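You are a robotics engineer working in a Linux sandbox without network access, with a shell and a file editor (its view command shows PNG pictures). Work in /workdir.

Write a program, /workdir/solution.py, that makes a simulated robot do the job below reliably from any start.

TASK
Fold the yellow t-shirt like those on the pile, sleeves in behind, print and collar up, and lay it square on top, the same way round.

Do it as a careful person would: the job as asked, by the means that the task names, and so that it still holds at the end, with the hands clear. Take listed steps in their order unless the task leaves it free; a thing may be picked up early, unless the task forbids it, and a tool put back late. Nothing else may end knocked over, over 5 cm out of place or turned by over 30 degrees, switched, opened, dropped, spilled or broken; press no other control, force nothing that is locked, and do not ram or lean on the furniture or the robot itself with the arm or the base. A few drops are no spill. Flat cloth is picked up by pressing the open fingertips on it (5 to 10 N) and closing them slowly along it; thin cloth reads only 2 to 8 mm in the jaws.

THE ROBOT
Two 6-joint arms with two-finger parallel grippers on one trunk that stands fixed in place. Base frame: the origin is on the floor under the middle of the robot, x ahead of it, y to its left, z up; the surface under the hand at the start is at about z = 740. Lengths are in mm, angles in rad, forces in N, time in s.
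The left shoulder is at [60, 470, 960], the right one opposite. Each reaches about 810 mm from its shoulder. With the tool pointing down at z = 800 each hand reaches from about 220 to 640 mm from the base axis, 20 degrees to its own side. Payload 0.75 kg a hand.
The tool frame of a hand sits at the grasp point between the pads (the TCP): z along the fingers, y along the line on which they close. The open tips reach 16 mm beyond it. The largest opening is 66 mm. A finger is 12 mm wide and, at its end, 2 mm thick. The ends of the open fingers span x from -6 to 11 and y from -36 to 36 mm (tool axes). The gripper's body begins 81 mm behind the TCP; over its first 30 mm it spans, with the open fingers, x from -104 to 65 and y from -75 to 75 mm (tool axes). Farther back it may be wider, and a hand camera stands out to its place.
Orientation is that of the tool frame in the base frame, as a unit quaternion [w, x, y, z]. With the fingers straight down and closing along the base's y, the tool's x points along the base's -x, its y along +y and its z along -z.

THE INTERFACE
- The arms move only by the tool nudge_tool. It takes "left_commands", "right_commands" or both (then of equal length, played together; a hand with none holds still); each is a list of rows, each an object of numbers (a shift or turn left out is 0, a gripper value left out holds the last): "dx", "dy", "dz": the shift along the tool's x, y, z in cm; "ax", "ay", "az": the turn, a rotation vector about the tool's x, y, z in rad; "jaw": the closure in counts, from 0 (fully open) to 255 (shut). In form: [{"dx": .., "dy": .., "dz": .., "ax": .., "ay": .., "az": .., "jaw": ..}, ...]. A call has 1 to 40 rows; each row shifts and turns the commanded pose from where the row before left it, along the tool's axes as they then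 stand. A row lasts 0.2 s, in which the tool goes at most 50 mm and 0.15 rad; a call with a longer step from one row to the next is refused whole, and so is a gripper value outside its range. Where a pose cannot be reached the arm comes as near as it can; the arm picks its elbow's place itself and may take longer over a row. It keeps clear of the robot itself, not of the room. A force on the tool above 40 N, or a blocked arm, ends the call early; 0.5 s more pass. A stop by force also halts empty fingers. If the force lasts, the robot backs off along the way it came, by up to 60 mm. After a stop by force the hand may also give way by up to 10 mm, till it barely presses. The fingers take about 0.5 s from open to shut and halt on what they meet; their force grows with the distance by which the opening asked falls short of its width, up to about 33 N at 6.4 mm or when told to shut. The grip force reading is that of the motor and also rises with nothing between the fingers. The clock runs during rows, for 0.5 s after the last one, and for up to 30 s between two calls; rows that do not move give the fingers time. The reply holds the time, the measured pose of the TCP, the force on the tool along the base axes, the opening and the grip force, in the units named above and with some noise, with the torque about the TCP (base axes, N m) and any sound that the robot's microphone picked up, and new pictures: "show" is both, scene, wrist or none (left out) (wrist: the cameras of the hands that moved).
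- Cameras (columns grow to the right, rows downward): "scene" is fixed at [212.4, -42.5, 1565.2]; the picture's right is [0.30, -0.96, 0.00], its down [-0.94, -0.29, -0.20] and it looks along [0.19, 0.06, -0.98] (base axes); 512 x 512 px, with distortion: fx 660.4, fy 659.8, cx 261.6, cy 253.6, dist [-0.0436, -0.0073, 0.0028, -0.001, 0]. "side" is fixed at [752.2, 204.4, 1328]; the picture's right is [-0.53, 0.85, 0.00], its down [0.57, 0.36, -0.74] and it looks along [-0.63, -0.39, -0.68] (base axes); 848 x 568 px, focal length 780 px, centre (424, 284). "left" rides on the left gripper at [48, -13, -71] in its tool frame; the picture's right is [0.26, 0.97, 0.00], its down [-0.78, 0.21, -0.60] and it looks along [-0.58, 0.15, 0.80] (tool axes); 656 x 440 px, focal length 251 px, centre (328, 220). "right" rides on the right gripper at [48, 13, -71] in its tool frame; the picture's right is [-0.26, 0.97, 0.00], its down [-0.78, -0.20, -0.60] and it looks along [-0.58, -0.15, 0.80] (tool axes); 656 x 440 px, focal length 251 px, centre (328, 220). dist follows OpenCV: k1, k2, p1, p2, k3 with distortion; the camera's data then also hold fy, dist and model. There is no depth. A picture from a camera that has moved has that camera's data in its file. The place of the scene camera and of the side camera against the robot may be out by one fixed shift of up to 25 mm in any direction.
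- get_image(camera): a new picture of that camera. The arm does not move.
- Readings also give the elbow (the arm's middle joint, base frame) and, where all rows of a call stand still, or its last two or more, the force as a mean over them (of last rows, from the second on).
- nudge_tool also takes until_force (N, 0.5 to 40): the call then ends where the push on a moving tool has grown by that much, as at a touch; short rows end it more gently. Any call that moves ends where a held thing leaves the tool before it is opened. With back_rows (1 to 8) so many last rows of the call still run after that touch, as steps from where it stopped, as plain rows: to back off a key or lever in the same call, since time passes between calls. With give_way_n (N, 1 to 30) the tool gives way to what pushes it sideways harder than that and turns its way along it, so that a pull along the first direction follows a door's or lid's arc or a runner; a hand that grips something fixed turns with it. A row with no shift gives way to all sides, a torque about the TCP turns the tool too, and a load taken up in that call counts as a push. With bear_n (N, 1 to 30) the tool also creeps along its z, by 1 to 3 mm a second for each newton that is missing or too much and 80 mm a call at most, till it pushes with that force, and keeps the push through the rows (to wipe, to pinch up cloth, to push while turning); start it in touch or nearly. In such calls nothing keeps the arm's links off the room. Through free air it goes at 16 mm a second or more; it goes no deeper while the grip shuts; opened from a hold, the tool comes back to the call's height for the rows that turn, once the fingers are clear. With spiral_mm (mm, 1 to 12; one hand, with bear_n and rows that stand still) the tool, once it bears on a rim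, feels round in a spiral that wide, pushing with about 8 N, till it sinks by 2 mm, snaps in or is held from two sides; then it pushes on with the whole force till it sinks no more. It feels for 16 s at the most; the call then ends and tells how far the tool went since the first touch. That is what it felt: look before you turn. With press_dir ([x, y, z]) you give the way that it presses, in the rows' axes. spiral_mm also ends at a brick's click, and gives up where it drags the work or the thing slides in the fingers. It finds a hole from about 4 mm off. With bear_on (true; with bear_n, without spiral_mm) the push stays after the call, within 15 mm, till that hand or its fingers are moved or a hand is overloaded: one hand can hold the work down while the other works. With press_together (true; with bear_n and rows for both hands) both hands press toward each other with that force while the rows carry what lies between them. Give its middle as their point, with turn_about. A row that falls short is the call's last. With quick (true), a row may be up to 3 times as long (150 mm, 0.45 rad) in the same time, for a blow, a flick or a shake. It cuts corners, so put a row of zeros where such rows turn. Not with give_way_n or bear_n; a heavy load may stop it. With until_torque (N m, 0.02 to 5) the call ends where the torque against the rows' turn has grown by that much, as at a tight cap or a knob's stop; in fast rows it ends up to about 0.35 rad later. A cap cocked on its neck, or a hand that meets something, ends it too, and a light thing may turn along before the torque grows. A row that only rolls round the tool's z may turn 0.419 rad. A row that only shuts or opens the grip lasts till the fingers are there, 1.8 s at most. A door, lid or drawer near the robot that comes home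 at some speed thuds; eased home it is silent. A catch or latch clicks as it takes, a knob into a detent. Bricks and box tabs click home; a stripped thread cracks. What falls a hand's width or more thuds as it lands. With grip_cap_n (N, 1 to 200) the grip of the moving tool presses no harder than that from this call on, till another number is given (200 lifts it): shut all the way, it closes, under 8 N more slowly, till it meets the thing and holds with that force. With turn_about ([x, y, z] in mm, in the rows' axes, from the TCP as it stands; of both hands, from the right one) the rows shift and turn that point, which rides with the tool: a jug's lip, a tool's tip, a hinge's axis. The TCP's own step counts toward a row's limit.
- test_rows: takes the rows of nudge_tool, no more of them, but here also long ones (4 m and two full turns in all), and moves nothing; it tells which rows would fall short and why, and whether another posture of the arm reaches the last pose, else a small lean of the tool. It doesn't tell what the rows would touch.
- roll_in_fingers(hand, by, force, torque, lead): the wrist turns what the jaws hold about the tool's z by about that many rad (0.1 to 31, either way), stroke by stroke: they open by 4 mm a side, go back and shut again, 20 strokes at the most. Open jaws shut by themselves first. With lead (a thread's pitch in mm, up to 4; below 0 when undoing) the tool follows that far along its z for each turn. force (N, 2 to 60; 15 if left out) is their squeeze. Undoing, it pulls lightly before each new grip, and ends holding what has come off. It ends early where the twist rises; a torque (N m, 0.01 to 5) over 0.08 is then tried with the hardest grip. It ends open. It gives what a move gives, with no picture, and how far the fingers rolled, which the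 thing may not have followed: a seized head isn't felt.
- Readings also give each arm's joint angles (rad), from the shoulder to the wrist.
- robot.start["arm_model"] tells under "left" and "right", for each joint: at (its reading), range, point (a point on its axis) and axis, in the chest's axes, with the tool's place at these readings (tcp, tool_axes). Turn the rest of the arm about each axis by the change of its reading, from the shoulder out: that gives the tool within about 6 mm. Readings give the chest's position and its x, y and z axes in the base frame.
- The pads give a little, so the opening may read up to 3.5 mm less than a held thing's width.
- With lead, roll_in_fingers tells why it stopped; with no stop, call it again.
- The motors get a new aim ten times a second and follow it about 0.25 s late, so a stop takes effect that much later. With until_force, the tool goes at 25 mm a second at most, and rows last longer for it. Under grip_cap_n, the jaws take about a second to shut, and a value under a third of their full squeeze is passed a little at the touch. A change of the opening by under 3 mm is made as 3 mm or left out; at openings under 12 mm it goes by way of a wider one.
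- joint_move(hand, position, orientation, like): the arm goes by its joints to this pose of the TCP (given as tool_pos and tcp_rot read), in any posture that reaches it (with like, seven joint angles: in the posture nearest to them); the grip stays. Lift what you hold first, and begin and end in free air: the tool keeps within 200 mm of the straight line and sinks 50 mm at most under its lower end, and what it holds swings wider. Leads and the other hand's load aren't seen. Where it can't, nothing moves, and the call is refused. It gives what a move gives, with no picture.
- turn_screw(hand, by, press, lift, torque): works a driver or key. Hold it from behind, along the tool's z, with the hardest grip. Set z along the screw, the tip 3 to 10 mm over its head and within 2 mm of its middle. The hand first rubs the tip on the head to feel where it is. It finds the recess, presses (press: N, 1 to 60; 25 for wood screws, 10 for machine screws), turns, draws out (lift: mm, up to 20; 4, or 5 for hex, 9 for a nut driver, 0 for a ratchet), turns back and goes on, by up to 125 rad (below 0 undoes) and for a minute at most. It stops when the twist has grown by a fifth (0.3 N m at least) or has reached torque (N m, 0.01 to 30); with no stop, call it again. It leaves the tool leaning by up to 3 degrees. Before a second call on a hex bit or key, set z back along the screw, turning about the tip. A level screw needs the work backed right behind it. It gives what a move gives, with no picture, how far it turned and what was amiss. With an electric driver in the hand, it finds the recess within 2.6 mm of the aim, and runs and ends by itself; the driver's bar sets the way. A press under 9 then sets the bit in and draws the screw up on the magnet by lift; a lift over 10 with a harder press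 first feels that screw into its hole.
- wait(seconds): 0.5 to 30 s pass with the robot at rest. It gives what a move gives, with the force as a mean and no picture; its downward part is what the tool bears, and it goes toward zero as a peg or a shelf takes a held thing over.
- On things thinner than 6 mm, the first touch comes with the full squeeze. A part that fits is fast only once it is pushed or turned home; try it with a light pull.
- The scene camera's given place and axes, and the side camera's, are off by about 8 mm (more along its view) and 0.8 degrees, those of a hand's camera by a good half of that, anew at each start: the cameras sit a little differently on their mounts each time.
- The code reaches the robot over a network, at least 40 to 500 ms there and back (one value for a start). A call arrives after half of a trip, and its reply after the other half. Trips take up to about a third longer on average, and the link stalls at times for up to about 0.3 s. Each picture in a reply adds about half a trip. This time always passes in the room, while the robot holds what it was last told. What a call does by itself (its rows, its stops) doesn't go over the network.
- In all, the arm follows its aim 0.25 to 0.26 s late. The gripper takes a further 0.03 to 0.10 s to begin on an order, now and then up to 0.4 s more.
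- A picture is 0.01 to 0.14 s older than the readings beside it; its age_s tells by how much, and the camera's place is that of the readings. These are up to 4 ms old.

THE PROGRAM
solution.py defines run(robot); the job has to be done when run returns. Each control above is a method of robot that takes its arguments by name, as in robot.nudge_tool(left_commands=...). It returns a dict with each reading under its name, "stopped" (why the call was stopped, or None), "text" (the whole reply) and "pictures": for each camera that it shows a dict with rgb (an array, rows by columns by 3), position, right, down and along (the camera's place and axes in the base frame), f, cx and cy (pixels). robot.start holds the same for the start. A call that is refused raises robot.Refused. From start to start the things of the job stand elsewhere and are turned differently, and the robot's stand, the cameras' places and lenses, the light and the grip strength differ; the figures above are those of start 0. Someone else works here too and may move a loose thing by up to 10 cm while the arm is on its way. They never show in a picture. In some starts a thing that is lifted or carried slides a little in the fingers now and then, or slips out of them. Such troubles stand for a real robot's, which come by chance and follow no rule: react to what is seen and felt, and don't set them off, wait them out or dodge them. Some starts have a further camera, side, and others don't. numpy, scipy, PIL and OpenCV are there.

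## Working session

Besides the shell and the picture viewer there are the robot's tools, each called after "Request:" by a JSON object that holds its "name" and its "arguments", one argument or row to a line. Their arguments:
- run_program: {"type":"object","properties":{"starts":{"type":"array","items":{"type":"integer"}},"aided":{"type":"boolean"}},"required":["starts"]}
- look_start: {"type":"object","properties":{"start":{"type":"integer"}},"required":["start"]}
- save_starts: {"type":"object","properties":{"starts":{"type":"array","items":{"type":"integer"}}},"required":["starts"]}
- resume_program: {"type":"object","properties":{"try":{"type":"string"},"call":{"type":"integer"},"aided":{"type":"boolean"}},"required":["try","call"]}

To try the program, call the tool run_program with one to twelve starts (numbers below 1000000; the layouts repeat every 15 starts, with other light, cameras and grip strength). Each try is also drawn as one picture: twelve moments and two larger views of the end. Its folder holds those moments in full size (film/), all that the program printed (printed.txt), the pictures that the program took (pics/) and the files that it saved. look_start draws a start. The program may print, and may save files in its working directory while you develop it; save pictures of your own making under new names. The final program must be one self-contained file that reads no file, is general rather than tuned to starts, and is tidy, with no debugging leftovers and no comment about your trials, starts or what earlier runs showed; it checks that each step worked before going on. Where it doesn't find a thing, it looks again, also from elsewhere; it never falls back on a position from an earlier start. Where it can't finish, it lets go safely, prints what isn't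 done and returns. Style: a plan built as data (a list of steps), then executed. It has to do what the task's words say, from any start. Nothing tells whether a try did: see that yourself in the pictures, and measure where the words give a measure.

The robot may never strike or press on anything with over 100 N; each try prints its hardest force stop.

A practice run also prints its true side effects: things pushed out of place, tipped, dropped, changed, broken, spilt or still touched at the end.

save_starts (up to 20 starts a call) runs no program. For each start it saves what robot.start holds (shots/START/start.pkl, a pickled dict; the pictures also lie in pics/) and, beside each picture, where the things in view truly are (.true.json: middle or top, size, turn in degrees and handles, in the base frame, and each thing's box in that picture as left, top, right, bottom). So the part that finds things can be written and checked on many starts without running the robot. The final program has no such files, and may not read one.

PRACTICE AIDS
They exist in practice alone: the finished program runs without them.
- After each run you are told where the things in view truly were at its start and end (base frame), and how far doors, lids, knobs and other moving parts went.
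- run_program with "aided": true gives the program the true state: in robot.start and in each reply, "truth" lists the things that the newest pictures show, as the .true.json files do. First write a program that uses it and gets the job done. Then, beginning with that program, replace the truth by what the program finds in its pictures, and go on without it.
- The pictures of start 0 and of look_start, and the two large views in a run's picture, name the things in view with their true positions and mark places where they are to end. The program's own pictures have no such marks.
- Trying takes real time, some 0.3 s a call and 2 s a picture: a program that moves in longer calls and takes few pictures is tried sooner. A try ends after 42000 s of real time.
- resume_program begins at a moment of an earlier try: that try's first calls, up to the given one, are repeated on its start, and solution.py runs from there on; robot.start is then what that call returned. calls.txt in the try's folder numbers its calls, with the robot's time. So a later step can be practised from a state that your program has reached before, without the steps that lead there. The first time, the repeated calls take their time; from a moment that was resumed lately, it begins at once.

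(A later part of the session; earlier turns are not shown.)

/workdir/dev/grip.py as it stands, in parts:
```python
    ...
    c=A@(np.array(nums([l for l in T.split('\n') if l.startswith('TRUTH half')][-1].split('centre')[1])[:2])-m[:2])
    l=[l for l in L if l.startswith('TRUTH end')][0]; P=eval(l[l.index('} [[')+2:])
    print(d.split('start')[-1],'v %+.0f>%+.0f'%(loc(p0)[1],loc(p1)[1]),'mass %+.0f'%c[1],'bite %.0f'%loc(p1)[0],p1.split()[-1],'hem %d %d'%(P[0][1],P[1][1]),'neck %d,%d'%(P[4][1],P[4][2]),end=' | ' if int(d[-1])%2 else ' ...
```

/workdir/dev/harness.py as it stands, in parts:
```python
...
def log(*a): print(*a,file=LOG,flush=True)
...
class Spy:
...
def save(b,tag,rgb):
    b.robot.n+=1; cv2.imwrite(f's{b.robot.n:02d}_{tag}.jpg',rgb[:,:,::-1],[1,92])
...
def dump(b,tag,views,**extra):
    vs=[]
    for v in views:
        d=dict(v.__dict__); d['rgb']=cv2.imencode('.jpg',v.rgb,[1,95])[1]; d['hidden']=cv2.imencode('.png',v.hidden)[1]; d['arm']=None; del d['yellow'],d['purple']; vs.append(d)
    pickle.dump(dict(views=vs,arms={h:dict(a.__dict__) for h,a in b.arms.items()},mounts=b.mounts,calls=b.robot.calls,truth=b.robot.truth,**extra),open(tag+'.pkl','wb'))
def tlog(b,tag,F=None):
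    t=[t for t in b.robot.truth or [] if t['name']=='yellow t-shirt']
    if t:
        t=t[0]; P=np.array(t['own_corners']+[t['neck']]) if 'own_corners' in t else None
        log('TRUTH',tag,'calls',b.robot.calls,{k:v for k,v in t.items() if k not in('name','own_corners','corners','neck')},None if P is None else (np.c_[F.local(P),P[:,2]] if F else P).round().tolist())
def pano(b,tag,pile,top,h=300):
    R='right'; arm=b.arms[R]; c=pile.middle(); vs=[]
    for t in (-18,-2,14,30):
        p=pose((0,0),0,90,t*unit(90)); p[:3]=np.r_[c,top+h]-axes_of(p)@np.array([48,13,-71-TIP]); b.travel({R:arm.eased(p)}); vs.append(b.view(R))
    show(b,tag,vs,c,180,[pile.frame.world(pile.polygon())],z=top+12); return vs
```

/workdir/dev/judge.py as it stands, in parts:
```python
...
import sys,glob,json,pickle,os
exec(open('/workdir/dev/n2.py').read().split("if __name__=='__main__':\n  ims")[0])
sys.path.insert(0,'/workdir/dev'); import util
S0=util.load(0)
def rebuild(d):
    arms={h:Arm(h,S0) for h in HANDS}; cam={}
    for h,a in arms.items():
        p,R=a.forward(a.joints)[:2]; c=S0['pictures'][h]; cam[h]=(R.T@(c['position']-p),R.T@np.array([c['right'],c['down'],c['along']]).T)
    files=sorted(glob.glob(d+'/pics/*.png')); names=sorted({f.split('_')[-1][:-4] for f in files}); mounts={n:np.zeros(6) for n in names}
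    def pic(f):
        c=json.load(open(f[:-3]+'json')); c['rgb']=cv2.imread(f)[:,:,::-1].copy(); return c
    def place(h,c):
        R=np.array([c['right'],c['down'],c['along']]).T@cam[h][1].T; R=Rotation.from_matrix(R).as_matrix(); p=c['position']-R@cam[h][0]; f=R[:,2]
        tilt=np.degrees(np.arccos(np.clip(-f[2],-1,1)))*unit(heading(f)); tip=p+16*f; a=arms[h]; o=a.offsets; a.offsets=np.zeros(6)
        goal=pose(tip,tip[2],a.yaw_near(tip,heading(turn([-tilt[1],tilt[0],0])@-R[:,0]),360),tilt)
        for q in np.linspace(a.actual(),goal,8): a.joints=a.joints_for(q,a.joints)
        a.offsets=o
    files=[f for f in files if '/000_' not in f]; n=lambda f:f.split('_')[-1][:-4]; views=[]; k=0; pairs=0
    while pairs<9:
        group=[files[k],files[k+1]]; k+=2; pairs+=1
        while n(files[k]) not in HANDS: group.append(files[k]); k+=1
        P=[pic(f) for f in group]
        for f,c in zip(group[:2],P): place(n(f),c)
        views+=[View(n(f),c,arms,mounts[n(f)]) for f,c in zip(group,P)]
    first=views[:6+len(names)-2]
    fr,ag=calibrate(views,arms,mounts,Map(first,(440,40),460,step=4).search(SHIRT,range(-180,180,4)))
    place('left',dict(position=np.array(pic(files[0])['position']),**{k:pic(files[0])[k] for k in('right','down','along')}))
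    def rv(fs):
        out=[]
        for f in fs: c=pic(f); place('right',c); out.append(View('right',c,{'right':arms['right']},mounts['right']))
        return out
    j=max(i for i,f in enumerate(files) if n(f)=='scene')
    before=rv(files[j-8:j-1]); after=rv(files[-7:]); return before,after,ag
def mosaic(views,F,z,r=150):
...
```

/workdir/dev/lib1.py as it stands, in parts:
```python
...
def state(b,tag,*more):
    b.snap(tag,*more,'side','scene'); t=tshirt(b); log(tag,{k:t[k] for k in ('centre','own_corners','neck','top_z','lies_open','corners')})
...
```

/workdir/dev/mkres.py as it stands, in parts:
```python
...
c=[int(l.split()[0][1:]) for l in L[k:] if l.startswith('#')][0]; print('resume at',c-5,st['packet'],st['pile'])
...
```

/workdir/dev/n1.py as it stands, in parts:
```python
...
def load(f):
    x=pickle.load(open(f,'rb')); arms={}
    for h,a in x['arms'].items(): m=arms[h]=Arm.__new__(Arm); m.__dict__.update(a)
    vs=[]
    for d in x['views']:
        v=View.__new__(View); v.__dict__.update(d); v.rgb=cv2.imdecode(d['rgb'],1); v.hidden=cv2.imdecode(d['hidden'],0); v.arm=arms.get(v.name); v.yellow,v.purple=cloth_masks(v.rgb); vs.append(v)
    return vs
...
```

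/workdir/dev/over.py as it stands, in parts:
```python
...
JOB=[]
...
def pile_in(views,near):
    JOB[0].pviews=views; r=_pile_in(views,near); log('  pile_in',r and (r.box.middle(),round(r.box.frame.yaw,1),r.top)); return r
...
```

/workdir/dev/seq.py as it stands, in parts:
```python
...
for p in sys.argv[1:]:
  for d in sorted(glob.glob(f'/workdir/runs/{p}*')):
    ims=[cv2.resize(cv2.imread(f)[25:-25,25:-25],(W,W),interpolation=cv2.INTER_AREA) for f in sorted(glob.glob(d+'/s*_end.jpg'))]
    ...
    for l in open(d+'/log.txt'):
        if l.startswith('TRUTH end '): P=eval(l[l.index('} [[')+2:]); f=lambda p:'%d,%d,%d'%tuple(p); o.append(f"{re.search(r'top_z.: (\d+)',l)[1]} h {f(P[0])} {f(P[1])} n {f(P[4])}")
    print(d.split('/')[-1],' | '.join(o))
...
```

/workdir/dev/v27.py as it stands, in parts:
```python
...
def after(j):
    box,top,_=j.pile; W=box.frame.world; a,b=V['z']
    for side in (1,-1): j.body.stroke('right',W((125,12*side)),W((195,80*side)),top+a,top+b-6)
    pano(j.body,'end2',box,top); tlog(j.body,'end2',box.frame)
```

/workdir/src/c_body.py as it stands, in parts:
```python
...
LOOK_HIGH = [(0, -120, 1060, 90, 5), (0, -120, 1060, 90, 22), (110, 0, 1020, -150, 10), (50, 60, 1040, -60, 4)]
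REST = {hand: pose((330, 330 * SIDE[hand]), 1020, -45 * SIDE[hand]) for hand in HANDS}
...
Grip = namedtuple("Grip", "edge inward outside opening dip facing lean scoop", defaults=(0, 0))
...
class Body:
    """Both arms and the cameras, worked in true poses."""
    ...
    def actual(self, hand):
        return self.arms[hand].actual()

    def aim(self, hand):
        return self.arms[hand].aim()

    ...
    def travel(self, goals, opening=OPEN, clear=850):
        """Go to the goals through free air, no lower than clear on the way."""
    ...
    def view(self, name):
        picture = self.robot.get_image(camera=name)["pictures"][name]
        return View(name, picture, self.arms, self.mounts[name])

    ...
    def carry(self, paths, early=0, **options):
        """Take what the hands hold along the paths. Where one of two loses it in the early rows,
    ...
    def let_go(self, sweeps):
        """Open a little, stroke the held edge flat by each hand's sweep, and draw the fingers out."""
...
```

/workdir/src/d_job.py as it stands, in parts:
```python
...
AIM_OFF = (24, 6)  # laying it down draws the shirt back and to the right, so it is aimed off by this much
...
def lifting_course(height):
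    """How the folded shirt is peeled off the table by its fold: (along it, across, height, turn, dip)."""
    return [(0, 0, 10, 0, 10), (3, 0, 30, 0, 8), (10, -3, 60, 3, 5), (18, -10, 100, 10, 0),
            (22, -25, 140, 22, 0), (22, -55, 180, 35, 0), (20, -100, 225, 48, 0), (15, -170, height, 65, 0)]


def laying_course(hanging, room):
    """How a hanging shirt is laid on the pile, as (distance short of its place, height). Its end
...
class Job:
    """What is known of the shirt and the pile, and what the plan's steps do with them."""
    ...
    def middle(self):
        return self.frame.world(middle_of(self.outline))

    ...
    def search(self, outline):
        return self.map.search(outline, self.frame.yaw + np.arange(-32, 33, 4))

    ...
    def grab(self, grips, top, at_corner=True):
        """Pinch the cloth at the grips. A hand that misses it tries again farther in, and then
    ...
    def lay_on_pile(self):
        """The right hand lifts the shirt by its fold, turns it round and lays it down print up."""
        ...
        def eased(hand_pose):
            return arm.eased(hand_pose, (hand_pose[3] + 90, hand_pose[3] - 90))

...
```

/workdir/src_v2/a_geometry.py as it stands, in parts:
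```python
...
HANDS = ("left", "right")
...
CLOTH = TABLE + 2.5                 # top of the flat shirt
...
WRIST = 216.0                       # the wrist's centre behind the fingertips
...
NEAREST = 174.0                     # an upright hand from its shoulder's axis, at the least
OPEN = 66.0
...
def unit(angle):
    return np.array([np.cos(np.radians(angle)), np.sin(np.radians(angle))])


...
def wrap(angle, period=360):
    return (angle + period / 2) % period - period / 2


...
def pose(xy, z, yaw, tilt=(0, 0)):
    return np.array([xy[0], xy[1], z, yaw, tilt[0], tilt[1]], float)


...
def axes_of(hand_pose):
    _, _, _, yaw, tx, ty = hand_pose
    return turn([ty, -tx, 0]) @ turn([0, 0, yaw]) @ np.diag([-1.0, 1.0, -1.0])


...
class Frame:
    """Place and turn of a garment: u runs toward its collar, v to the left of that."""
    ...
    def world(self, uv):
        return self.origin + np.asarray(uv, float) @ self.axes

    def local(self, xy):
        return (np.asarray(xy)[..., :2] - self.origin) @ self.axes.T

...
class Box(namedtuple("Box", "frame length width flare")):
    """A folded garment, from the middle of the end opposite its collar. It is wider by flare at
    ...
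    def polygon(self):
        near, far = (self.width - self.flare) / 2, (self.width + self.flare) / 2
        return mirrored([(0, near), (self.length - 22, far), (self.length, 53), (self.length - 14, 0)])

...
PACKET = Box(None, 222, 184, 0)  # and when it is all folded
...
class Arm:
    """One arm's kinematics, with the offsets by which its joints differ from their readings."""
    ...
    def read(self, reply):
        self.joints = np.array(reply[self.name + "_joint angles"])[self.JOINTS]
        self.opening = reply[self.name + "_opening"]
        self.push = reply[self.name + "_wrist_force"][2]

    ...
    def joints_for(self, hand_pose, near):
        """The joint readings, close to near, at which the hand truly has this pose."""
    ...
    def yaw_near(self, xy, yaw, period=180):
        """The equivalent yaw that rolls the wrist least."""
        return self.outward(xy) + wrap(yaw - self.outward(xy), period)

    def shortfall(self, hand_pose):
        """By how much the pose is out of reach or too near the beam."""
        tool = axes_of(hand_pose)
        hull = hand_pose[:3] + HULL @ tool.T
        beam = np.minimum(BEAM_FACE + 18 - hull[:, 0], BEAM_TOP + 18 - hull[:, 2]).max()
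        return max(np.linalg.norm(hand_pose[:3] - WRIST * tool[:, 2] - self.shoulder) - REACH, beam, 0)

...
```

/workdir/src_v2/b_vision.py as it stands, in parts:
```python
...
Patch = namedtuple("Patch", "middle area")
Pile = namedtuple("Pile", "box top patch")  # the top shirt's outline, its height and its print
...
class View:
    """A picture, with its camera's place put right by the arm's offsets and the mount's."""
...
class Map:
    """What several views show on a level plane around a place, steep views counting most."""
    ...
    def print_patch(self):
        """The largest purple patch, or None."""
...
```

View /workdir/tmp/m.png

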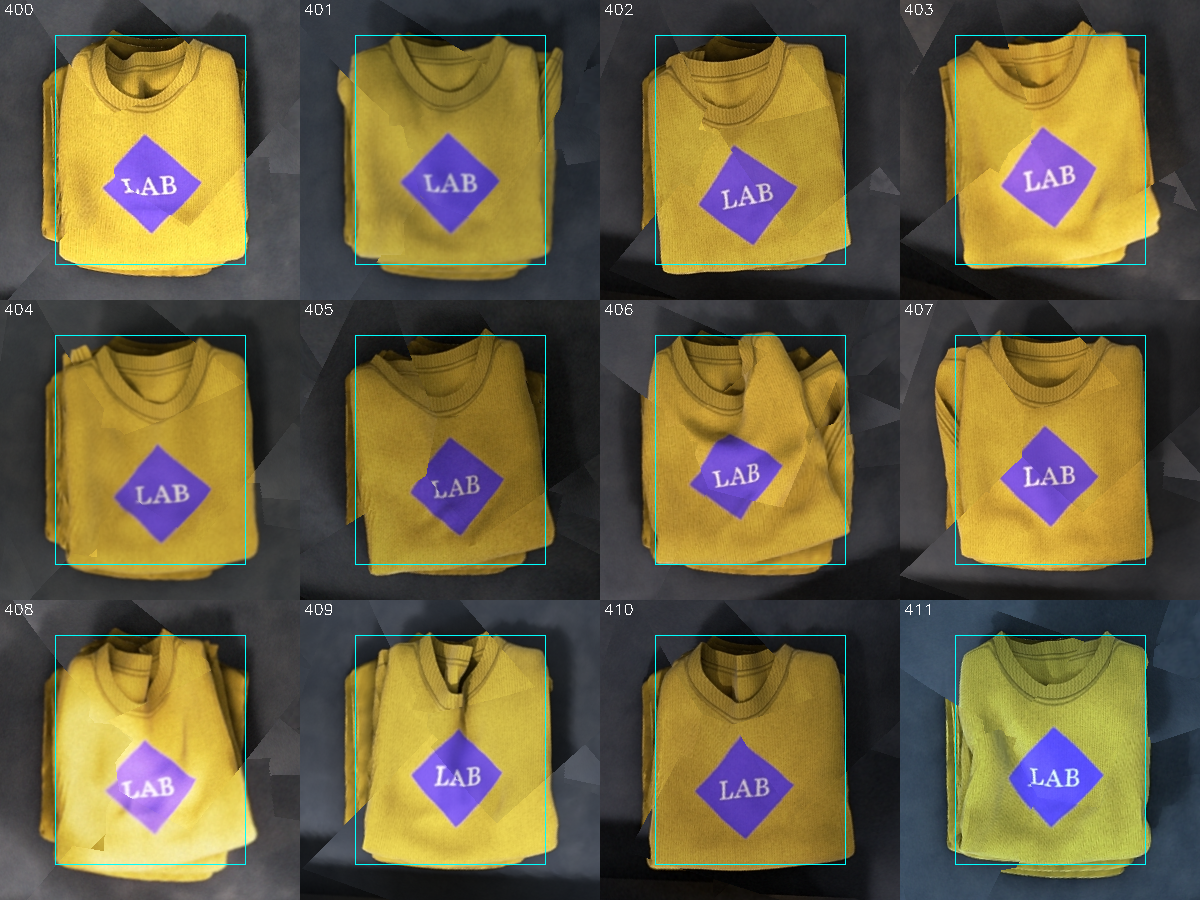

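```bash
cd /workdir; python3 - <<'E'
import glob,cv2,numpy as np
ims=[]
for s in (406,408,409,401,407,404):
    fs=sorted(glob.glob(f'runs/036_start{s}/pics/*.png')); j=max(i for i,f in enumerate(fs) if 'scene' in f)
    a=cv2.imread(fs[j+1]); h=[f for f in fs[:j] if 'scene' in f][-1]; b=cv2.imread(h)
    y=(b[...,2].astype(int)-b[...,0]>60); y[:, 380:]=0; c=np.argwhere(y).mean(0).astype(int); b=np.pad(b,((150,150),(150,150),(0,0)))[c[0]+40:c[0]+260,c[1]+40:c[1]+260]
    im=np.hstack([cv2.resize(a,(328,220)),b]); cv2.putText(im,str(s),(3,14),0,.5,(255,255,255),1); ims.append(im)
cv2.imwrite('tmp/m.png',np.vstack([np.hstack(ims[:3]),np.hstack(ims[3:])]))
E
sed -n 1,200p runs/026_start108/solution.py >/dev/null; for r in 019 020 021 022 023 024 025 026; do head -2 runs/${r}_start108/log.txt | cut -c1-200; done; cat dev/mkres.py; cat dev/x1.py | head -40
```

```text
{'beyond': 20, 'air': [(20, 0), (40, 0), (0, 0)]}
[array([ 1.5, -2.4, -1.7, -0.2, -0.9, -0. ]), array([ 2.3, -3.9,  5.4, -0.5,  0.2, -0.8])]
{'v': -6, 'tail': [-32, 8]}
[array([ 1.5, -2.4, -1.7, -0.2, -0.9, -0. ]), array([ 2.3, -3.9,  5.4, -0.5,  0.2, -0.8])]
{'v': -6, 'tail': [0, 28, -5, 10]}
[array([ 1.5, -2.4, -1.7, -0.2, -0.9, -0. ]), array([ 2.3, -3.9,  5.4, -0.5,  0.2, -0.8])]
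{'v': -6, 'tail': [-20, 8], 'd': 50, 'dip': 28}
[array([ 1.5, -2.4, -1.7, -0.2, -0.9, -0. ]), array([ 2.3, -3.9,  5.4, -0.5,  0.2, -0.8])]
{'v': -6, 'tail': [-20, 6], 'scoop': 12, 'sweep': 22}
[array([ 1.5, -2.4, -1.7, -0.2, -0.9, -0. ]), array([ 2.3, -3.9,  5.4, -0.5,  0.2, -0.8])]
{'v': -6, 'tail': [-20, 8], 'op': 46, 'sweep': 22, 'pats': [(40, 62, 90, 50, 20), (40, -62, 90, 50, 20)]}
[array([ 1.5, -2.4, -1.7, -0.2, -0.9, -0. ]), array([ 2.3, -3.9,  5.4, -0.5,  0.2, -0.8])]
{'v': -6, 'tail': [-20, 8], 'op': 36, 'sweep': 14, 'd': 45, 'dip': 26, 'pats': [(130, 0, 90, 66, 22)]}
[array([ 1.5, -2.4, -1.7, -0.2, -0.9, -0. ]), array([ 2.3, -3.9,  5.4, -0.5,  0.2, -0.8])]
{'v': -6, 'tail': [-32, 8], 'strokes': [[((125, 0), (0, 0), 66, 40, 34)], [((120, 5), (5, 85), 20, 36, 30), ((120, -5), (5, -85), 20, 36, 30)]]}
[array([ 1.5, -2.4, -1.7, -0.2, -0.9, -0. ]), array([ 2.3, -3.9,  5.4, -0.5,  0.2, -0.8])]
"""mkres.py run start exp.py 'settings' -> solution.py that goes on at the lay step"""
import sys,re,pickle,base64,zlib
run,s,exp=sys.argv[1:4]; d=f'/workdir/runs/{run}_start{s}'
x=pickle.load(open(d+'/end.pkl','rb')); L=open(d+'/log.txt').read().split('\n'); k=max(i for i,l in enumerate(L) if l=='STEP pile2')
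nums=lambda s:list(map(float,re.findall(r'-?\d+\.?\d*',s.replace('float64','').replace('pile2',''))))
n=lambda t:nums([l for l in L[k:] if l.startswith(t)][0])
st=dict(arms=x['arms'],mounts=x['mounts'],look=n('  patch')[:2],packet=n('CHECK pile2'),pile=n('pile '))
c=[int(l.split()[0][1:]) for l in L[k:] if l.startswith('#')][0]; print('resume at',c-5,st['packet'],st['pile'])
src=''.join(open('/workdir/'+f).read() for f in ['src/a_geometry.py','src/b_vision.py','src/c_body.py','src/d_job.py','dev/harness.py','dev/over.py',exp])
src+=f'''
import base64,zlib
ST=pickle.loads(zlib.decompress(base64.b64decode({base64.b64encode(zlib.compress(pickle.dumps(st)))!r})))
def run(robot):
    V.update({sys.argv[4] if len(sys.argv)>4 else {}}); setup(V); log(V)
    b=Body.__new__(Body); b.robot=Spy(robot); b.mounts=ST['mounts']; b.arms={{}}
    for h,a in ST['arms'].items(): m=b.arms[h]=Arm.__new__(Arm); m.__dict__.update(a); m.read(robot.start)
    m=b.arms['right']; dx,dy,z,yaw,t=LOOK_HIGH[-1]; xy=np.maximum(np.array(ST['look'])+(dx,-dy),(270,-np.inf))
    m.command=m.joints_for(m.eased(pose(xy,z,m.yaw_near(xy,-yaw,360),t*unit(-yaw))),m.joints); m=b.arms['left']; m.command=m.joints_for(REST['left'],m.joints)
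    log([b.aim(h)-b.actual(h) for h in HANDS])
    box=lambda n:Box(Frame.placing((n[3]/2,0),n[:2],n[2]),*n[3:6])
    j=Job.__new__(Job); JOB.append(j); j.body=b; j.box=box(ST['packet']); j.frame=j.box.frame; j.outline=j.box.polygon(); j.map=None
    p=ST['pile']; j.pile=Pile(box(p),p[6],Patch(np.array(p[7:9]),p[9])); j.tag='end'; j.pviews=[]
    j.observe=lambda *a:0
    j.lay_on_pile(); pile,top=j.pile.box,j.pile.top
    b.travel({{'left':REST['left']}}); pano(b,'end',pile,top); tlog(b,'end',pile.frame)
    if 'after' in globals(): after(j)
'''
open('/workdir/solution.py','w').write(src)
def setup(v): pass
def eye(j,tag):
    save(j.body,tag,j.body.view('left').rgb[::-1,::-1])
def lay(self):
    body,arm=self.body,self.body.arms['right']; packet=self.box
    self.grab({'right':Grip(packet.frame.world((0,V.get('v',0))),packet.frame.yaw,6,OPEN,10,-90,scoop=V.get('scoop',24))},CLOTH+6.5,at_corner=False)
    start=body.actual('right'); bite,off=packet.frame.local(start); log('bite',bite,off)
    hanging,held=packet.length-bite,Frame(start,packet.frame.yaw); box,top,_=self.pile
    yaw=start[3]+180+wrap(box.frame.yaw-packet.frame.yaw); eased=lambda p:arm.eased(p,(p[3]+90,p[3]-90)); U=unit(box.frame.yaw)
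    place=(box.length-packet.length)/2+bite
    P=lambda d,h,t=0,y=0:eased(pose(box.frame.world((place+d,-off)),top+4+h,yaw+y,t*U))
    lift=[eased(pose(held.world((u,v)),start[2]+height,start[3]+turned,dip*unit(held.yaw+turned))) for u,v,height,turned,dip in lifting_course(top+hanging+29-start[2])]
    body.carry({'right':lift[:4]},step=18); body.carry({'right':lift[4:]},step=20); H=P(hanging+25,hanging+25)
    body.carry({'right':[pose((430,min(H[1],-260)),H[2],(lift[-1][3]+yaw)/2)]},step=18); body.carry({'right':[H]*2},step=18)
    body.travel({'left':body.arms['left'].eased(pose((box.middle()[0]+50,box.middle()[1]+270),900,-90,42*unit(-90)))}); eye(self,'a')
    for t,y in V.get('air',[]): body.carry({'right':[P(hanging+25,hanging+25,t,y)]*2},step=18); eye(self,f'air{t}_{y}')
    B,push,T=V.get('beyond',20),V.get('push',10),V.get('tilt',0)
    slope=[(d,h,T*min(1,(12-k)/6)) for k,(d,h) in enumerate(np.linspace((hanging+19,hanging-18),(10-B,20),13))]
    path=[(hanging+25,hanging+5,T),*slope,(5-B,17),(-B,15),((push-B)/2,14),(push-4,14),(push,13),(push,13)]
    for a,c in [(0,4),(4,8),(8,12),(12,16),(16,20)]: body.carry({'right':[P(*p) for p in path[a:c]]},piece=4,step=25); eye(self,f'l{c}')
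    body.let_go({'right':-V.get('sweep',35)*U}); eye(self,'z')
Job.lay_on_pile=lay
```

View /workdir/tmp/m.png

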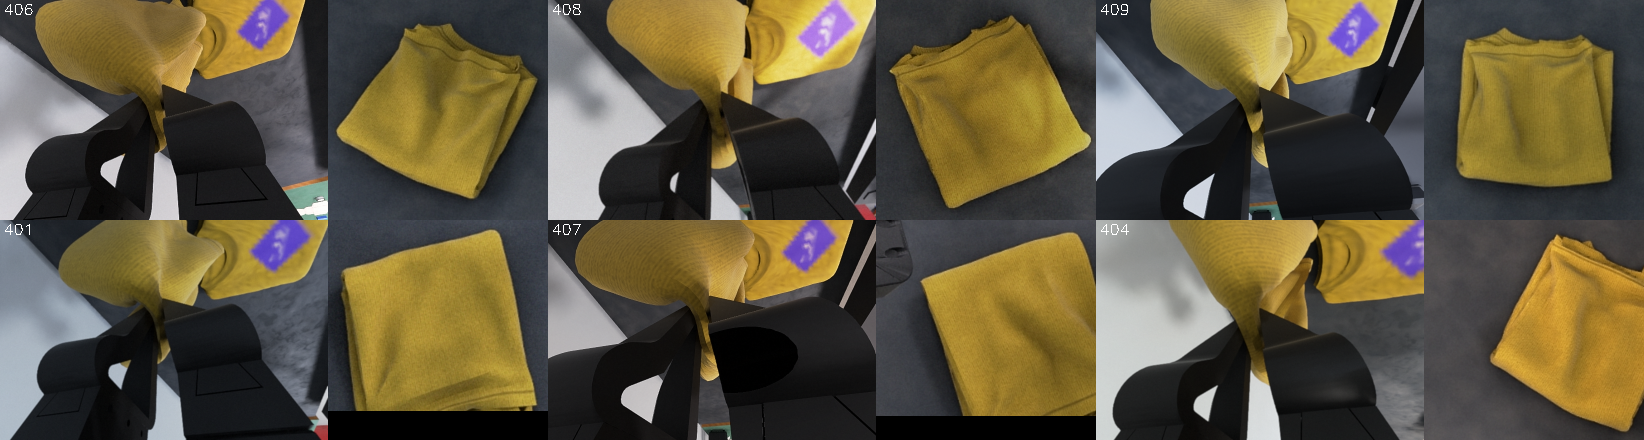

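```bash
cd /workdir; ls runs/019_start108/*.jpg runs/020_start108/*.jpg runs/022_start108/*.jpg | xargs -n1 basename | tr '\n' ' '; python3 - <<'E'
import glob,cv2,numpy as np
ims=[]
for r in ('019','022'):
    fs=sorted(glob.glob(f'runs/{r}_start108/s*.jpg')); fs=[f for f in fs if 'end' not in f]
    for f in fs:
        im=cv2.imread(f)[130:440,150:500]; im=cv2.resize(im,(300,266)); cv2.putText(im,r+f.split('/')[-1][3:-4],(3,14),0,.5,(255,255,255),1); ims.append(im)
ims=ims[:15]
while len(ims)%5: ims.append(ims[0]*0)
cv2.imwrite('tmp/m.png',np.vstack([np.hstack(ims[k:k+5]) for k in range(0,len(ims),5)]))
E
```

```text
s01_a.jpg s02_air20_0.jpg s03_air40_0.jpg s04_air0_0.jpg s05_l4.jpg s06_l8.jpg s07_l12.jpg s08_l16.jpg s09_l20.jpg s10_F2_right.jpg s11_F2_side.jpg s12_z.jpg s13_end.jpg s01_F2_right.jpg s02_F2_side.jpg s03_end.jpg s01_F2_right.jpg s02_F2_side.jpg s03_end.jpg 
```

View /workdir/tmp/m.png

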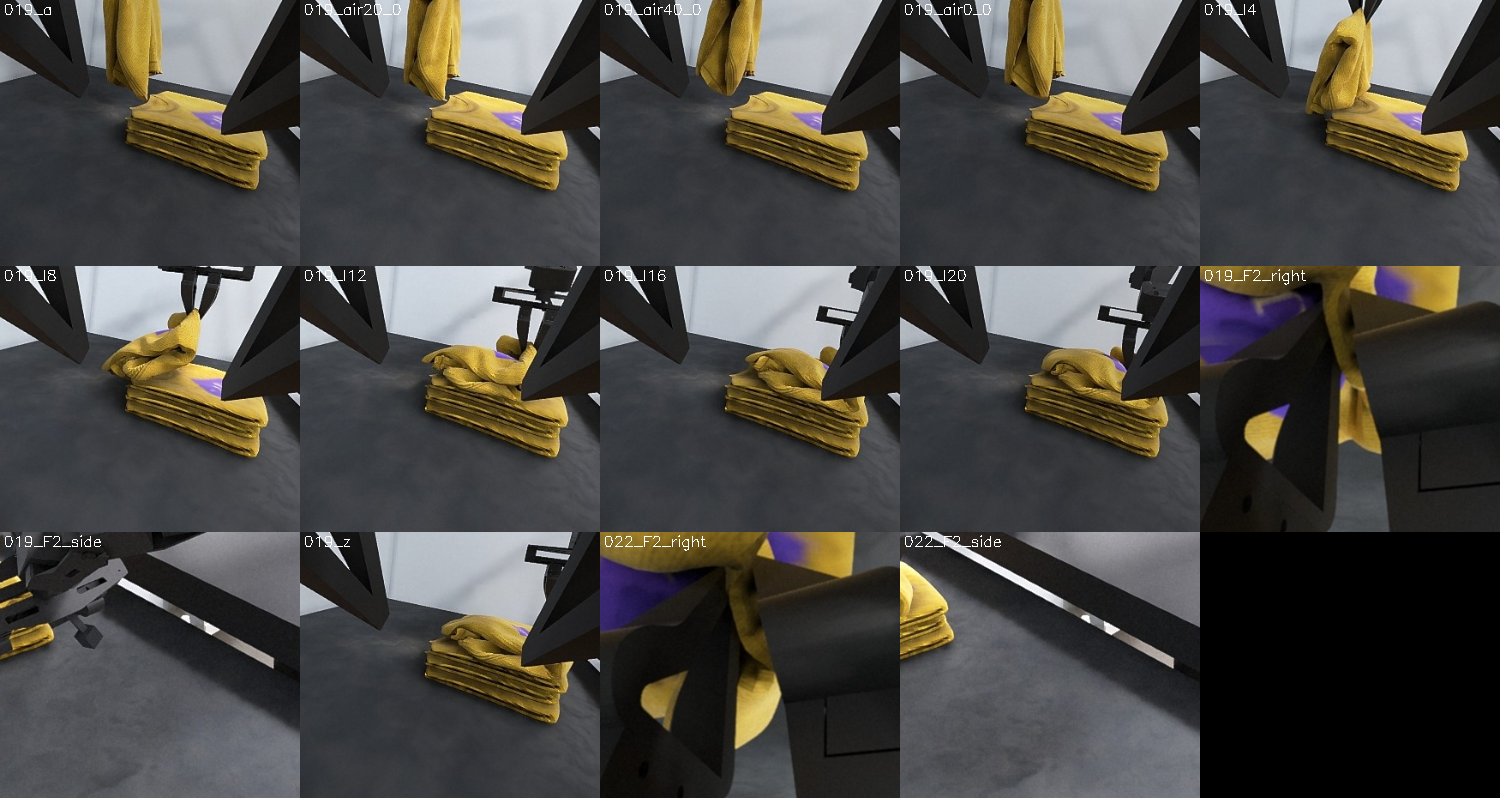

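```bash
cd /workdir; for r in 005 006 007 008 012 013 014 015 016 017 018 027 028 029 030 032; do echo -n "$r: "; head -qn1 runs/${r}_start*/log.txt 2>/dev/null | cut -d' ' -f2- | sort | uniq -c | cut -c7-170 | tr '\n' ';' | cut -c1-900; echo; done; cat dev/x2.py | head -30
```

```text
005: 3 'mid', 28, 0);1 'mid', 28, 25);1 'mid', 40, 15);1 'tip', 22, 15);1 'tip', 28, 0);1 'tip', 28, 25);

006: 1 28, 0, 'low', 28, 0);1 28, 0, 'mid', 28, 0);1 28, 15, 'mid', 28, -20);1 28, 15, 'tip', 28, 15);1 28, 30, 'mid', 28, 25);1 40, 15, 'mid', 40, 15);1 40, 30, 'mid', 22, 0);1 t=3.6 wall=4544 ;1 t=3.6 wall=4546 ;1 t=3.6 wall=4563 ;1 t=3.7 wall=4563 ;

007: 1 t=2.1 wall=5644 ;1 t=2.2 wall=5644 ;1 t=2.3 wall=5644 ;1 t=2.4 wall=5645 ;1 t=2.6 wall=5645 ;1 t=2.7 wall=5644 ;

008: 1 -10, 5), (0, -10, 5), 28, 30);1 -3, 4), (45, 2, 2), 38, 15);1 -3, 5), (0, -3, 5), 28, 0);1 -3, 5), (0, -3, 5), 28, 30);1 -3, 5), (45, 2, 3), 28, 0);1 -3, 5), (45, 2, 3), 28, 30);1 -3, 6), (45, 2, 3), 21, 15);1 -8, 5), (45, -6, 5), 28, 15);1 3, 0), (0, 4, 0), 28, 0);1 3, 0), (0, 4, 0), 28, 30);1 3, 0), (45, 8, 0), 28, 0);1 3, 0), (45, 8, 0), 28, 30);

012: 1 0, 'pos': 0.6, 'out': 10, 'dip': 5, 'h': 8, 'tilt': 30, 'hopen': 32, 'hout': 10, 'hdip': 8, 'hlean': 22, 'fopen': 40, 'fout': 8, 'fdip': 12};1 0, 'pos': 0.6, 'out': 12, 'dip': 8, 'h': 8, 'tilt': 30, 'hopen': 32, 'hout': 10, 'hdip': 12, 'hlean': 22, 'fopen': 46, 'fout': 8, 'fdip': 8};1 0, 'pos': 0.7, 'out': 10, 'dip': 5, 'h': 8, 'tilt': 30, 'hopen': 38, 'hout': 10, 'hdip': 8, 'hlean': 16, 'fopen': 52, 'fout': 14, 'fdip': 20};1 0, 'pos': 0.7, 'out': 12, 'dip': 3, 'h': 14, 'tilt': 42, 'hopen': 28, 'hout': 8, 'hdip': 8, 'hlean': 16, 'fopen': 34, 'fout': 10, 'fdip': 20};1 1, 'pos': 0.5, 'out': 10, 'dip': 5, 'h': 8, 'tilt': 30, 'hopen': 38, 'hout': 10, 'hdip': 8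, 'hlean': 22, 'fopen': 40, 'fout': 8, 'fdip': 20};1 1, 'pos': 0.6, 'out': 10, 'dip': 5, 'h': 14, 'tilt': 30, 'hopen': 32, 'hout': 10, 'hdip': 8, 'hlean': 22, 'fopen': 52, 'fout': 8, 'fdip': 12};1 1, 'pos': 0.6, 'out': 8, 'dip': 5, 'h

013: 1 0.5, 'twist': 65, 'sweep': 20, 'h': 8, 'tilt': 30, 'hsweep': 12, 'hopen': 32, 'lift': 'plain', 'lay': 70, 'ltilt': 45, 'fopen': 52, 'fsweep': 20};1 0.6, 'twist': 40, 'sweep': 20, 'h': 8, 'tilt': 30, 'hsweep': 20, 'hopen': 32, 'lift': 'roll', 'lay': 45, 'ltilt': 45, 'fopen': 46, 'fsweep': 20};1 0.6, 'twist': 65, 'sweep': 0, 'h': 8, 'tilt': 30, 'hsweep': 0, 'hopen': 38, 'lift': 'plain', 'lay': 110, 'ltilt': 45, 'fopen': 46, 'fsweep': 0};1 0.6, 'twist': 65, 'sweep': 12, 'h': 8, 'tilt': 30, 'hsweep': 12, 'hopen': 32, 'lift': 'plain', 'lay': 0, 'ltilt': 45, 'fopen': 46, 'fsweep': 20};1 0.6, 'twist': 65, 'sweep': 20, 'h': 14, 'tilt': 30, 'hsweep': 20, 'hopen': 28, 'lift': 'roll', 'lay': 70, 'ltilt': 30, 'fopen': 40, 'fsweep': 0};1 0.6, 'twist': 65, 'sweep': 20, 'h': 8, 'tilt': 30, 'hsweep': 20, 'hopen': 32, 'lift': 'plain', 'lay': 45, 'ltilt': 45, 'fopen': 46, 'fsweep': 20};1 0.6, 'twist': 6

014: 1 0.8, 'twist': 20, 'h': 10, 'hsweep': 12, 'fout': 6, 'scoop': 26, 'fdip': 16, 'ltilt': 45, 'd': 40, 'f': 25, 'fsweep': 35, 'sweep': 0, 'tilt': 30, 'hopen': 32, 'fo;1 0.8, 'twist': 40, 'h': 10, 'hsweep': 12, 'fout': 6, 'scoop': 26, 'fdip': 10, 'ltilt': 20, 'd': 40, 'f': 25, 'fsweep': 35, 'sweep': 0, 'tilt': 30, 'hopen': 32, 'fo;1 0.8, 'twist': 40, 'h': 14, 'hsweep': 12, 'fout': 8, 'scoop': 14, 'fdip': 6, 'ltilt': 30, 'd': 40, 'f': 35, 'fsweep': 30, 'sweep': 0, 'tilt': 30, 'hopen': 32, 'fop;1 0.8, 'twist': 65, 'h': 10, 'hsweep': 12, 'fout': 6, 'scoop': 26, 'fdip': 10, 'ltilt': 0, 'd': 55, 'f': 35, 'fsweep': 35, 'sweep': 0, 'tilt': 30, 'hopen': 32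, 'fop;1 0.8, 'twist': 65, 'h': 10, 'hsweep': 12, 'fout': 8, 'scoop': 0, 'fdip': 10, 'ltilt': 20, 'd': 40, 'f': 25, 'fsweep': 25, 'sweep': 0, 'tilt': 30, 'hopen': 32, 'fop;1 0.8, 'twist': 65, 'h': 14, 'hsweep': 0, 'fout': 8, 'scoop': 14, 'fdip': 1

015: 1 {'fout': 6, 'fdip': 10, 'scoop': 22, 'd': 25, 'o': 25, 'stay': 1, 'rise': 0};

016: 1 {'beyond': 0, 'd': 10, 'sag': 22};2 {'beyond': 0};1 {'beyond': 10, 'd': 10, 'sag': 22};2 {'beyond': 30, 'push': 8};1 {'side': 1, 'scoop': 10};2 {'side': 1};1 {'slip': ('foldA', 'left', 7)};1 {'slip': ('foldB', 'right', 6)};1 {};

017: 
018: 3 {'beyond': 0};4 {'beyond': 10};5 {'beyond': 20};

027: 2 {'z': (36, 30), 'wide': False};3 {'z': (36, 30), 'wide': True};3 {'z': (40, 33), 'wide': False};3 {'z': (40, 33), 'wide': True};1 {};

028: 1 [[((95, -25), (15, 100), 52, 44)], [((105, 0), (195, 80), 38, 26)], [((55, -5), (15, 95), 38, 30)]]};

029: 1 [[((95, -25), (15, 100), 52, 44)], [((105, 0), (195, 80), 38, 26)], [((55, -5), (15, 95), 38, 30)]]};

030: 1 [[((160, 0), 90, 20, 20)], [((160, -25), 90, 20, 20), ((160, 25), 90, 20, 20)], [((110, -25), 90, 20, 22), ((110, 25), 90, 20, 22)], [((50, 0), 0, 20, 22)]]};

032: 2 {'kind': 0, 'beyond': 30};2 {'kind': 0, 'beyond': 38};2 {'kind': 1, 'beyond': 30};2 {'kind': 1, 'beyond': 38};2 {'kind': 2, 'beyond': 30};2 {'kind': 2, 'beyond': 38};

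def setup(v): pass
def eye(j,tag):
    save(j.body,tag,j.body.view('left').rgb[::-1,::-1])
def lay(self):
    body,arm=self.body,self.body.arms['right']; packet=self.box
    self.grab({'right':Grip(packet.frame.world((0,V.get('v',0))),packet.frame.yaw,6,V.get('op',OPEN),10,-90,scoop=V.get('scoop',V.get('op',OPEN)/2-7))},CLOTH+6.5,at_corner=False)
    start=body.actual('right'); bite,off=packet.frame.local(start); log('bite',bite,off)
    hanging,held=packet.length-bite,Frame(start,packet.frame.yaw); box,top,_=self.pile
    yaw=start[3]+180+wrap(box.frame.yaw-packet.frame.yaw); eased=lambda p:arm.eased(p,(p[3]+90,p[3]-90)); U=unit(box.frame.yaw)
    place=(box.length-packet.length)/2+bite
    P=lambda d,h,t=0,y=0:eased(pose(box.frame.world((place+d,-off)),top+4+h,yaw+y,t*U))
    lift=[eased(pose(held.world((u,v)),start[2]+height,start[3]+turned,dip*unit(held.yaw+turned))) for u,v,height,turned,dip in lifting_course(top+hanging+29-start[2])]
    body.carry({'right':lift[:4]},step=18); body.carry({'right':lift[4:]},step=20); H=P(hanging+V.get('d',25),hanging+25)
    body.carry({'right':[pose((430,min(H[1],-260)),H[2],(lift[-1][3]+yaw)/2)]},step=18); body.carry({'right':[H]*2},step=18)
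    D,tail=V.get('d',25),V['tail']; B=-tail[0]; h=V.get('h',14)
    path=[(hanging+D,hanging+25),(hanging+D,hanging+5),*np.linspace((hanging+D-6,hanging-V.get('dip',18)),(10-B,20),13),(5-B,17)]
    body.carry({'right':[P(*p) for p in path]},piece=4,step=25)
    last=5-B
    for d in tail:
        body.carry({'right':[P(x,h) for x in np.linspace(last,d,int(abs(d-last)/12)+2)[1:]]+[P(d,h)]},piece=6,step=25); last=d
    body.let_go({'right':-V.get('sweep',35)*U})
Job.lay_on_pile=lay


def after(j):
    b=j.body; arm=b.arms['right']; box,top,_=j.pile
    for group in V.get('strokes',[]):
        for a,c,op,z0,z1 in group:
            a,c=np.array(a,float),np.array(c,float); P=lambda uv,h:arm.eased(pose(box.frame.world(uv),top+h,box.frame.yaw+heading(a-c)))
            b.travel({'right':P(a,95)},opening=op,clear=890); b.follow({'right':[P(a,h) for h in (70,55,z0+6,z0,z0)]},piece=3,step=14)
```

```bash
cd /workdir; head -3 runs/036_start401/calls.txt; python3 - <<'E'
s=open('dev/judge.py').read()
s=s.replace("""    before=rv(files[j-8:j-1]); after=rv(files[-7:]); return before,after,ag""",
"""    if state:
        k=max(i for i in range(j-8) if n(files[i])=='scene')-2; views=[]
        while k<j-8:
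            group=[files[k],files[k+1]]; k+=2
            while n(files[k]) not in HANDS: group.append(files[k]); k+=1
            P=[pic(f) for f in group]
            for f,c in zip(group[:2],P): place(n(f),c)
            views+=[View(n(f),c,arms,mounts[n(f)]) for f,c in zip(group,P)]
        calls=[int(l.split()[0]) for l in open(d+'/calls.txt') if 'get_image' in l]
        return views,rv(files[j-8:j-1]),arms,mounts,calls[j-2]
    before=rv(files[j-8:j-1]); after=rv(files[-7:]); return before,after,ag""").replace("def rebuild(d):","def rebuild(d,state=False):")
open('dev/judge.py','w').write(s)
E
cat > dev/mkl.py <<'E'
"""mkl.py 'run_start ...' exp.py 'settings' -> solution.py that goes on after the second look at the pile"""
import base64,zlib
exec(open('/workdir/dev/judge.py').read().split("if __name__=='__main__':\n    from")[0])
ST=[]
for name in sys.argv[1].split():
    d='/workdir/runs/'+name.replace('_','_start'); f=d+'/state.pkl'
    if not os.path.exists(f):
        views,before,arms,mounts,call=rebuild(d,True)
        patch=Map(before[:3],(400,-400),330,800).print_patch(); old=pile_in(before,patch.middle)
        m=Map(views,(508,9),410); m.known&=m.xy[...,1]>old.box.middle()[1]+145; m.cloth&=m.known
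        box=m.box(PACKET,m.search(PACKET.polygon(),1+np.arange(-32,33,4))); flat=lambda b:(b.frame.origin,b.frame.yaw,*b[1:])
        pickle.dump(dict(name=name,arms={h:dict(a.__dict__) for h,a in arms.items()},mounts=mounts,call=call,packet=flat(box),pile=flat(old.box),top=old.top,patch=tuple(old.patch),look=patch.middle),open(f,'wb'))
    ST.append(pickle.load(open(f,'rb'))); print(name,'call',ST[-1]['call'],np.hstack(ST[-1]['packet']),np.hstack(ST[-1]['pile']))
src=''.join(open('/workdir/'+f).read() for f in ['src/a_geometry.py','src/b_vision.py','src/c_body.py','src/d_job.py','dev/harness.py','dev/over.py',sys.argv[2]])
src+=f'''
import base64,zlib
STS=pickle.loads(zlib.decompress(base64.b64decode({base64.b64encode(zlib.compress(pickle.dumps(ST)))!r})))
SETTINGS={sys.argv[3] if len(sys.argv)>3 else {}}
def run(robot):
    ST=min(STS,key=lambda s:np.abs(s['arms']['right']['joints']-np.array(robot.start['right_joint angles'])[Arm.JOINTS]).sum())
    V.update(SETTINGS.get(int(ST['name'][4:]),SETTINGS)); setup(V); log(ST['name'],V)
    b=Body.__new__(Body); b.robot=Spy(robot); b.mounts=ST['mounts']; b.arms={{}}
    for h,a in ST['arms'].items(): m=b.arms[h]=Arm.__new__(Arm); m.__dict__.update(a); m.read(robot.start)
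    m=b.arms['right']; dx,dy,z,yaw,t=LOOK_HIGH[-1]; xy=np.maximum(np.array(ST['look'])+(dx,-dy),(270,-np.inf))
    m.command=m.joints_for(m.eased(pose(xy,z,m.yaw_near(xy,-yaw,360),t*unit(-yaw))),m.joints); m=b.arms['left']; m.command=m.joints_for(REST['left'],m.joints)
    log([b.aim(h)-b.actual(h) for h in HANDS])
    box=lambda n:Box(Frame(*n[:2]),*n[2:])
    j=Job.__new__(Job); JOB.append(j); j.body=b; j.box=box(ST['packet']); j.frame=j.box.frame; j.outline=j.box.polygon(); j.map=None
    j.pile=Pile(box(ST['pile']),ST['top'],Patch(*ST['patch'])); j.tag='end'; j.pviews=[]; j.laid=None
    j.observe=lambda *a:0
    j.lay_on_pile(); pile,top=j.pile.box,j.pile.top
    pano(b,'end',pile,top); tlog(b,'end',pile.frame)
    if 'after' in globals(): after(j)
'''
open('/workdir/solution.py','w').write(src)
E
cat > dev/x4.py <<'E'
def setup(v): pass
def eye(j,tag):
    if V.get('eye'): save(j.body,'eye'+tag,j.body.view('left').rgb[::-1,::-1])
def lay(self):
    body,arm=self.body,self.body.arms['right']; packet=self.box
    self.grab({'right':Grip(packet.frame.world((0,-7)),packet.frame.yaw,6,OPEN,10,-90,scoop=24)},CLOTH+6.5,at_corner=False)
    start=body.actual('right'); bite,aside=packet.frame.local(start); log('bite',bite,aside)
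    hanging,held=packet.length-bite,Frame(start,packet.frame.yaw); box,top,_=self.pile
    yaw=start[3]+180+wrap(box.frame.yaw-packet.frame.yaw); eased=lambda p:arm.eased(p,(p[3]+90,p[3]-90)); U=unit(box.frame.yaw)
    u,v=np.add(V.get('aim',AIM_OFF),((box.length-packet.length)/2+bite,-aside))
    room=np.linalg.norm(box.frame.world((u,0))-arm.shoulder[:2])-NEAREST; u-=min(room,0); room=max(room,0)
    def P(d,h,t=0):
        for t in np.arange(t,-1,-3):
            p=pose(box.frame.world((u+d,v)),top+4+h,yaw,t*U); w=p[:3]-WRIST*axes_of(p)[:,2]
            if np.linalg.norm(w[:2]-arm.shoulder[:2])>NEAREST and not arm.shortfall(p): return p
        return eased(pose(box.frame.world((u+d,v)),top+4+h,yaw))
    lift=[eased(pose(held.world((a,b)),start[2]+height,start[3]+turned,dip*unit(held.yaw+turned))) for a,b,height,turned,dip in lifting_course(top+hanging+29-start[2])]
    body.carry({'right':lift[:4]},step=18); body.carry({'right':lift[4:]},step=20); H=P(hanging+25,hanging+25)
    body.carry({'right':[pose((430,min(H[1],-260)),H[2],(lift[-1][3]+yaw)/2)]},step=18); body.carry({'right':[H]*2},step=18)
    if V.get('eye'): body.travel({'left':body.arms['left'].eased(pose((box.middle()[0]+60,max(box.middle()[1]+290,-120)),930,-90,48*unit(-90)))}); eye(self,'a')
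    if V.get('snap'):
        A=P(hanging+45,hanging+35,V['snap']); log('snap',A); body.carry({'right':[A]*3},step=18); eye(self,'snap')
    T=V.get('tilt',0); course=laying_course(hanging,room)
    path=[P(d,h,T*np.clip((d-V.get('upto',20))/V.get('ramp',80),0,1)) for d,h in course]; log([int(np.linalg.norm(p[4:])) for p in path])
    body.carry({'right':path[:1]*2},step=18); eye(self,'b')
    for a,c in [(1,6),(6,10),(10,14),(14,21)] if V.get('eye') else [(1,21)]: body.carry({'right':path[a:c]},piece=4,step=25); eye(self,f'l{c}')
    body.let_go({'right':-min(35,room)*U})
Job.lay_on_pile=lay
E
cat > dev/eye.py <<'E'
"""eye.py dirs: side views and the end in a row"""
import sys,glob,re,cv2,numpy as np
rows=[]; W=200
for p in sys.argv[1:]:
  for d in sorted(glob.glob(f'/workdir/runs/{p}*')):
    ims=[]
    for f in sorted(glob.glob(d+'/s*.jpg')):
        im=cv2.imread(f)
        if 'eye' in f: im=im[90:440,155:505]
        else: im=im[25:-25,25:-25]
        im=cv2.resize(im,(W,W),interpolation=cv2.INTER_AREA); cv2.putText(im,d[-3:]+f.split('/')[-1][3:-4],(3,13),0,.45,(255,255,255),1); ims.append(im)
    rows.append(ims); o=[]
    for l in open(d+'/log.txt'):
        if l.startswith('TRUTH end '): P=eval(l[l.index('} [[')+2:]); f=lambda p:'%d,%d,%d'%tuple(p); o.append(f"{re.search(r'top_z.: (\d+)',l)[1]} h {f(P[0])} {f(P[1])} n {f(P[4])}")
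    print(d.split('/')[-1],' | '.join(o))
n=max(map(len,rows)); per=max(8//n,1); rows=[np.hstack(r+[r[0]*0]*(n-len(r))) for r in rows]
while len(rows)%per: rows.append(rows[0]*0)
cv2.imwrite('/workdir/tmp/m.png',np.vstack([np.hstack(rows[k:k+per]) for k in range(0,len(rows),per)]))
E
OMP_NUM_THREADS=1 python3 dev/mkl.py "036_406 036_408 036_409 036_401 036_407" dev/x4.py "dict(eye=1,snap=78,tilt=45)"
```

```text
1 3.9 s nudge_tool
2 4.1 s get_image
3 4.5 s get_image
036_406 call 241 [371.2  17.7  -1.6 223.8 186.    4.2] [ 276.4 -405.5  -22.1  222.6  180.6   14.2]
036_408 call 237 [374.7   5.7  -0.9 220.7 194.4   1.2] [ 305.6 -322.9   -6.7  223.8  182.2   19.6]
036_409 call 233 [368.7   9.2  -0.5 224.7 191.7  18.9] [ 241.7 -310.4    3.7  222.   179.2   15.8]
036_401 call 238 [359.   18.2  -2.2 227.2 193.    6.6] [ 321.3 -365.9  -13.3  221.4  180.9   16.5]
036_407 call 238 [360.9  15.4   1.2 228.5 187.9  13.7] [ 255.4 -495.7    3.4  221.9  179.9   15.3]
```

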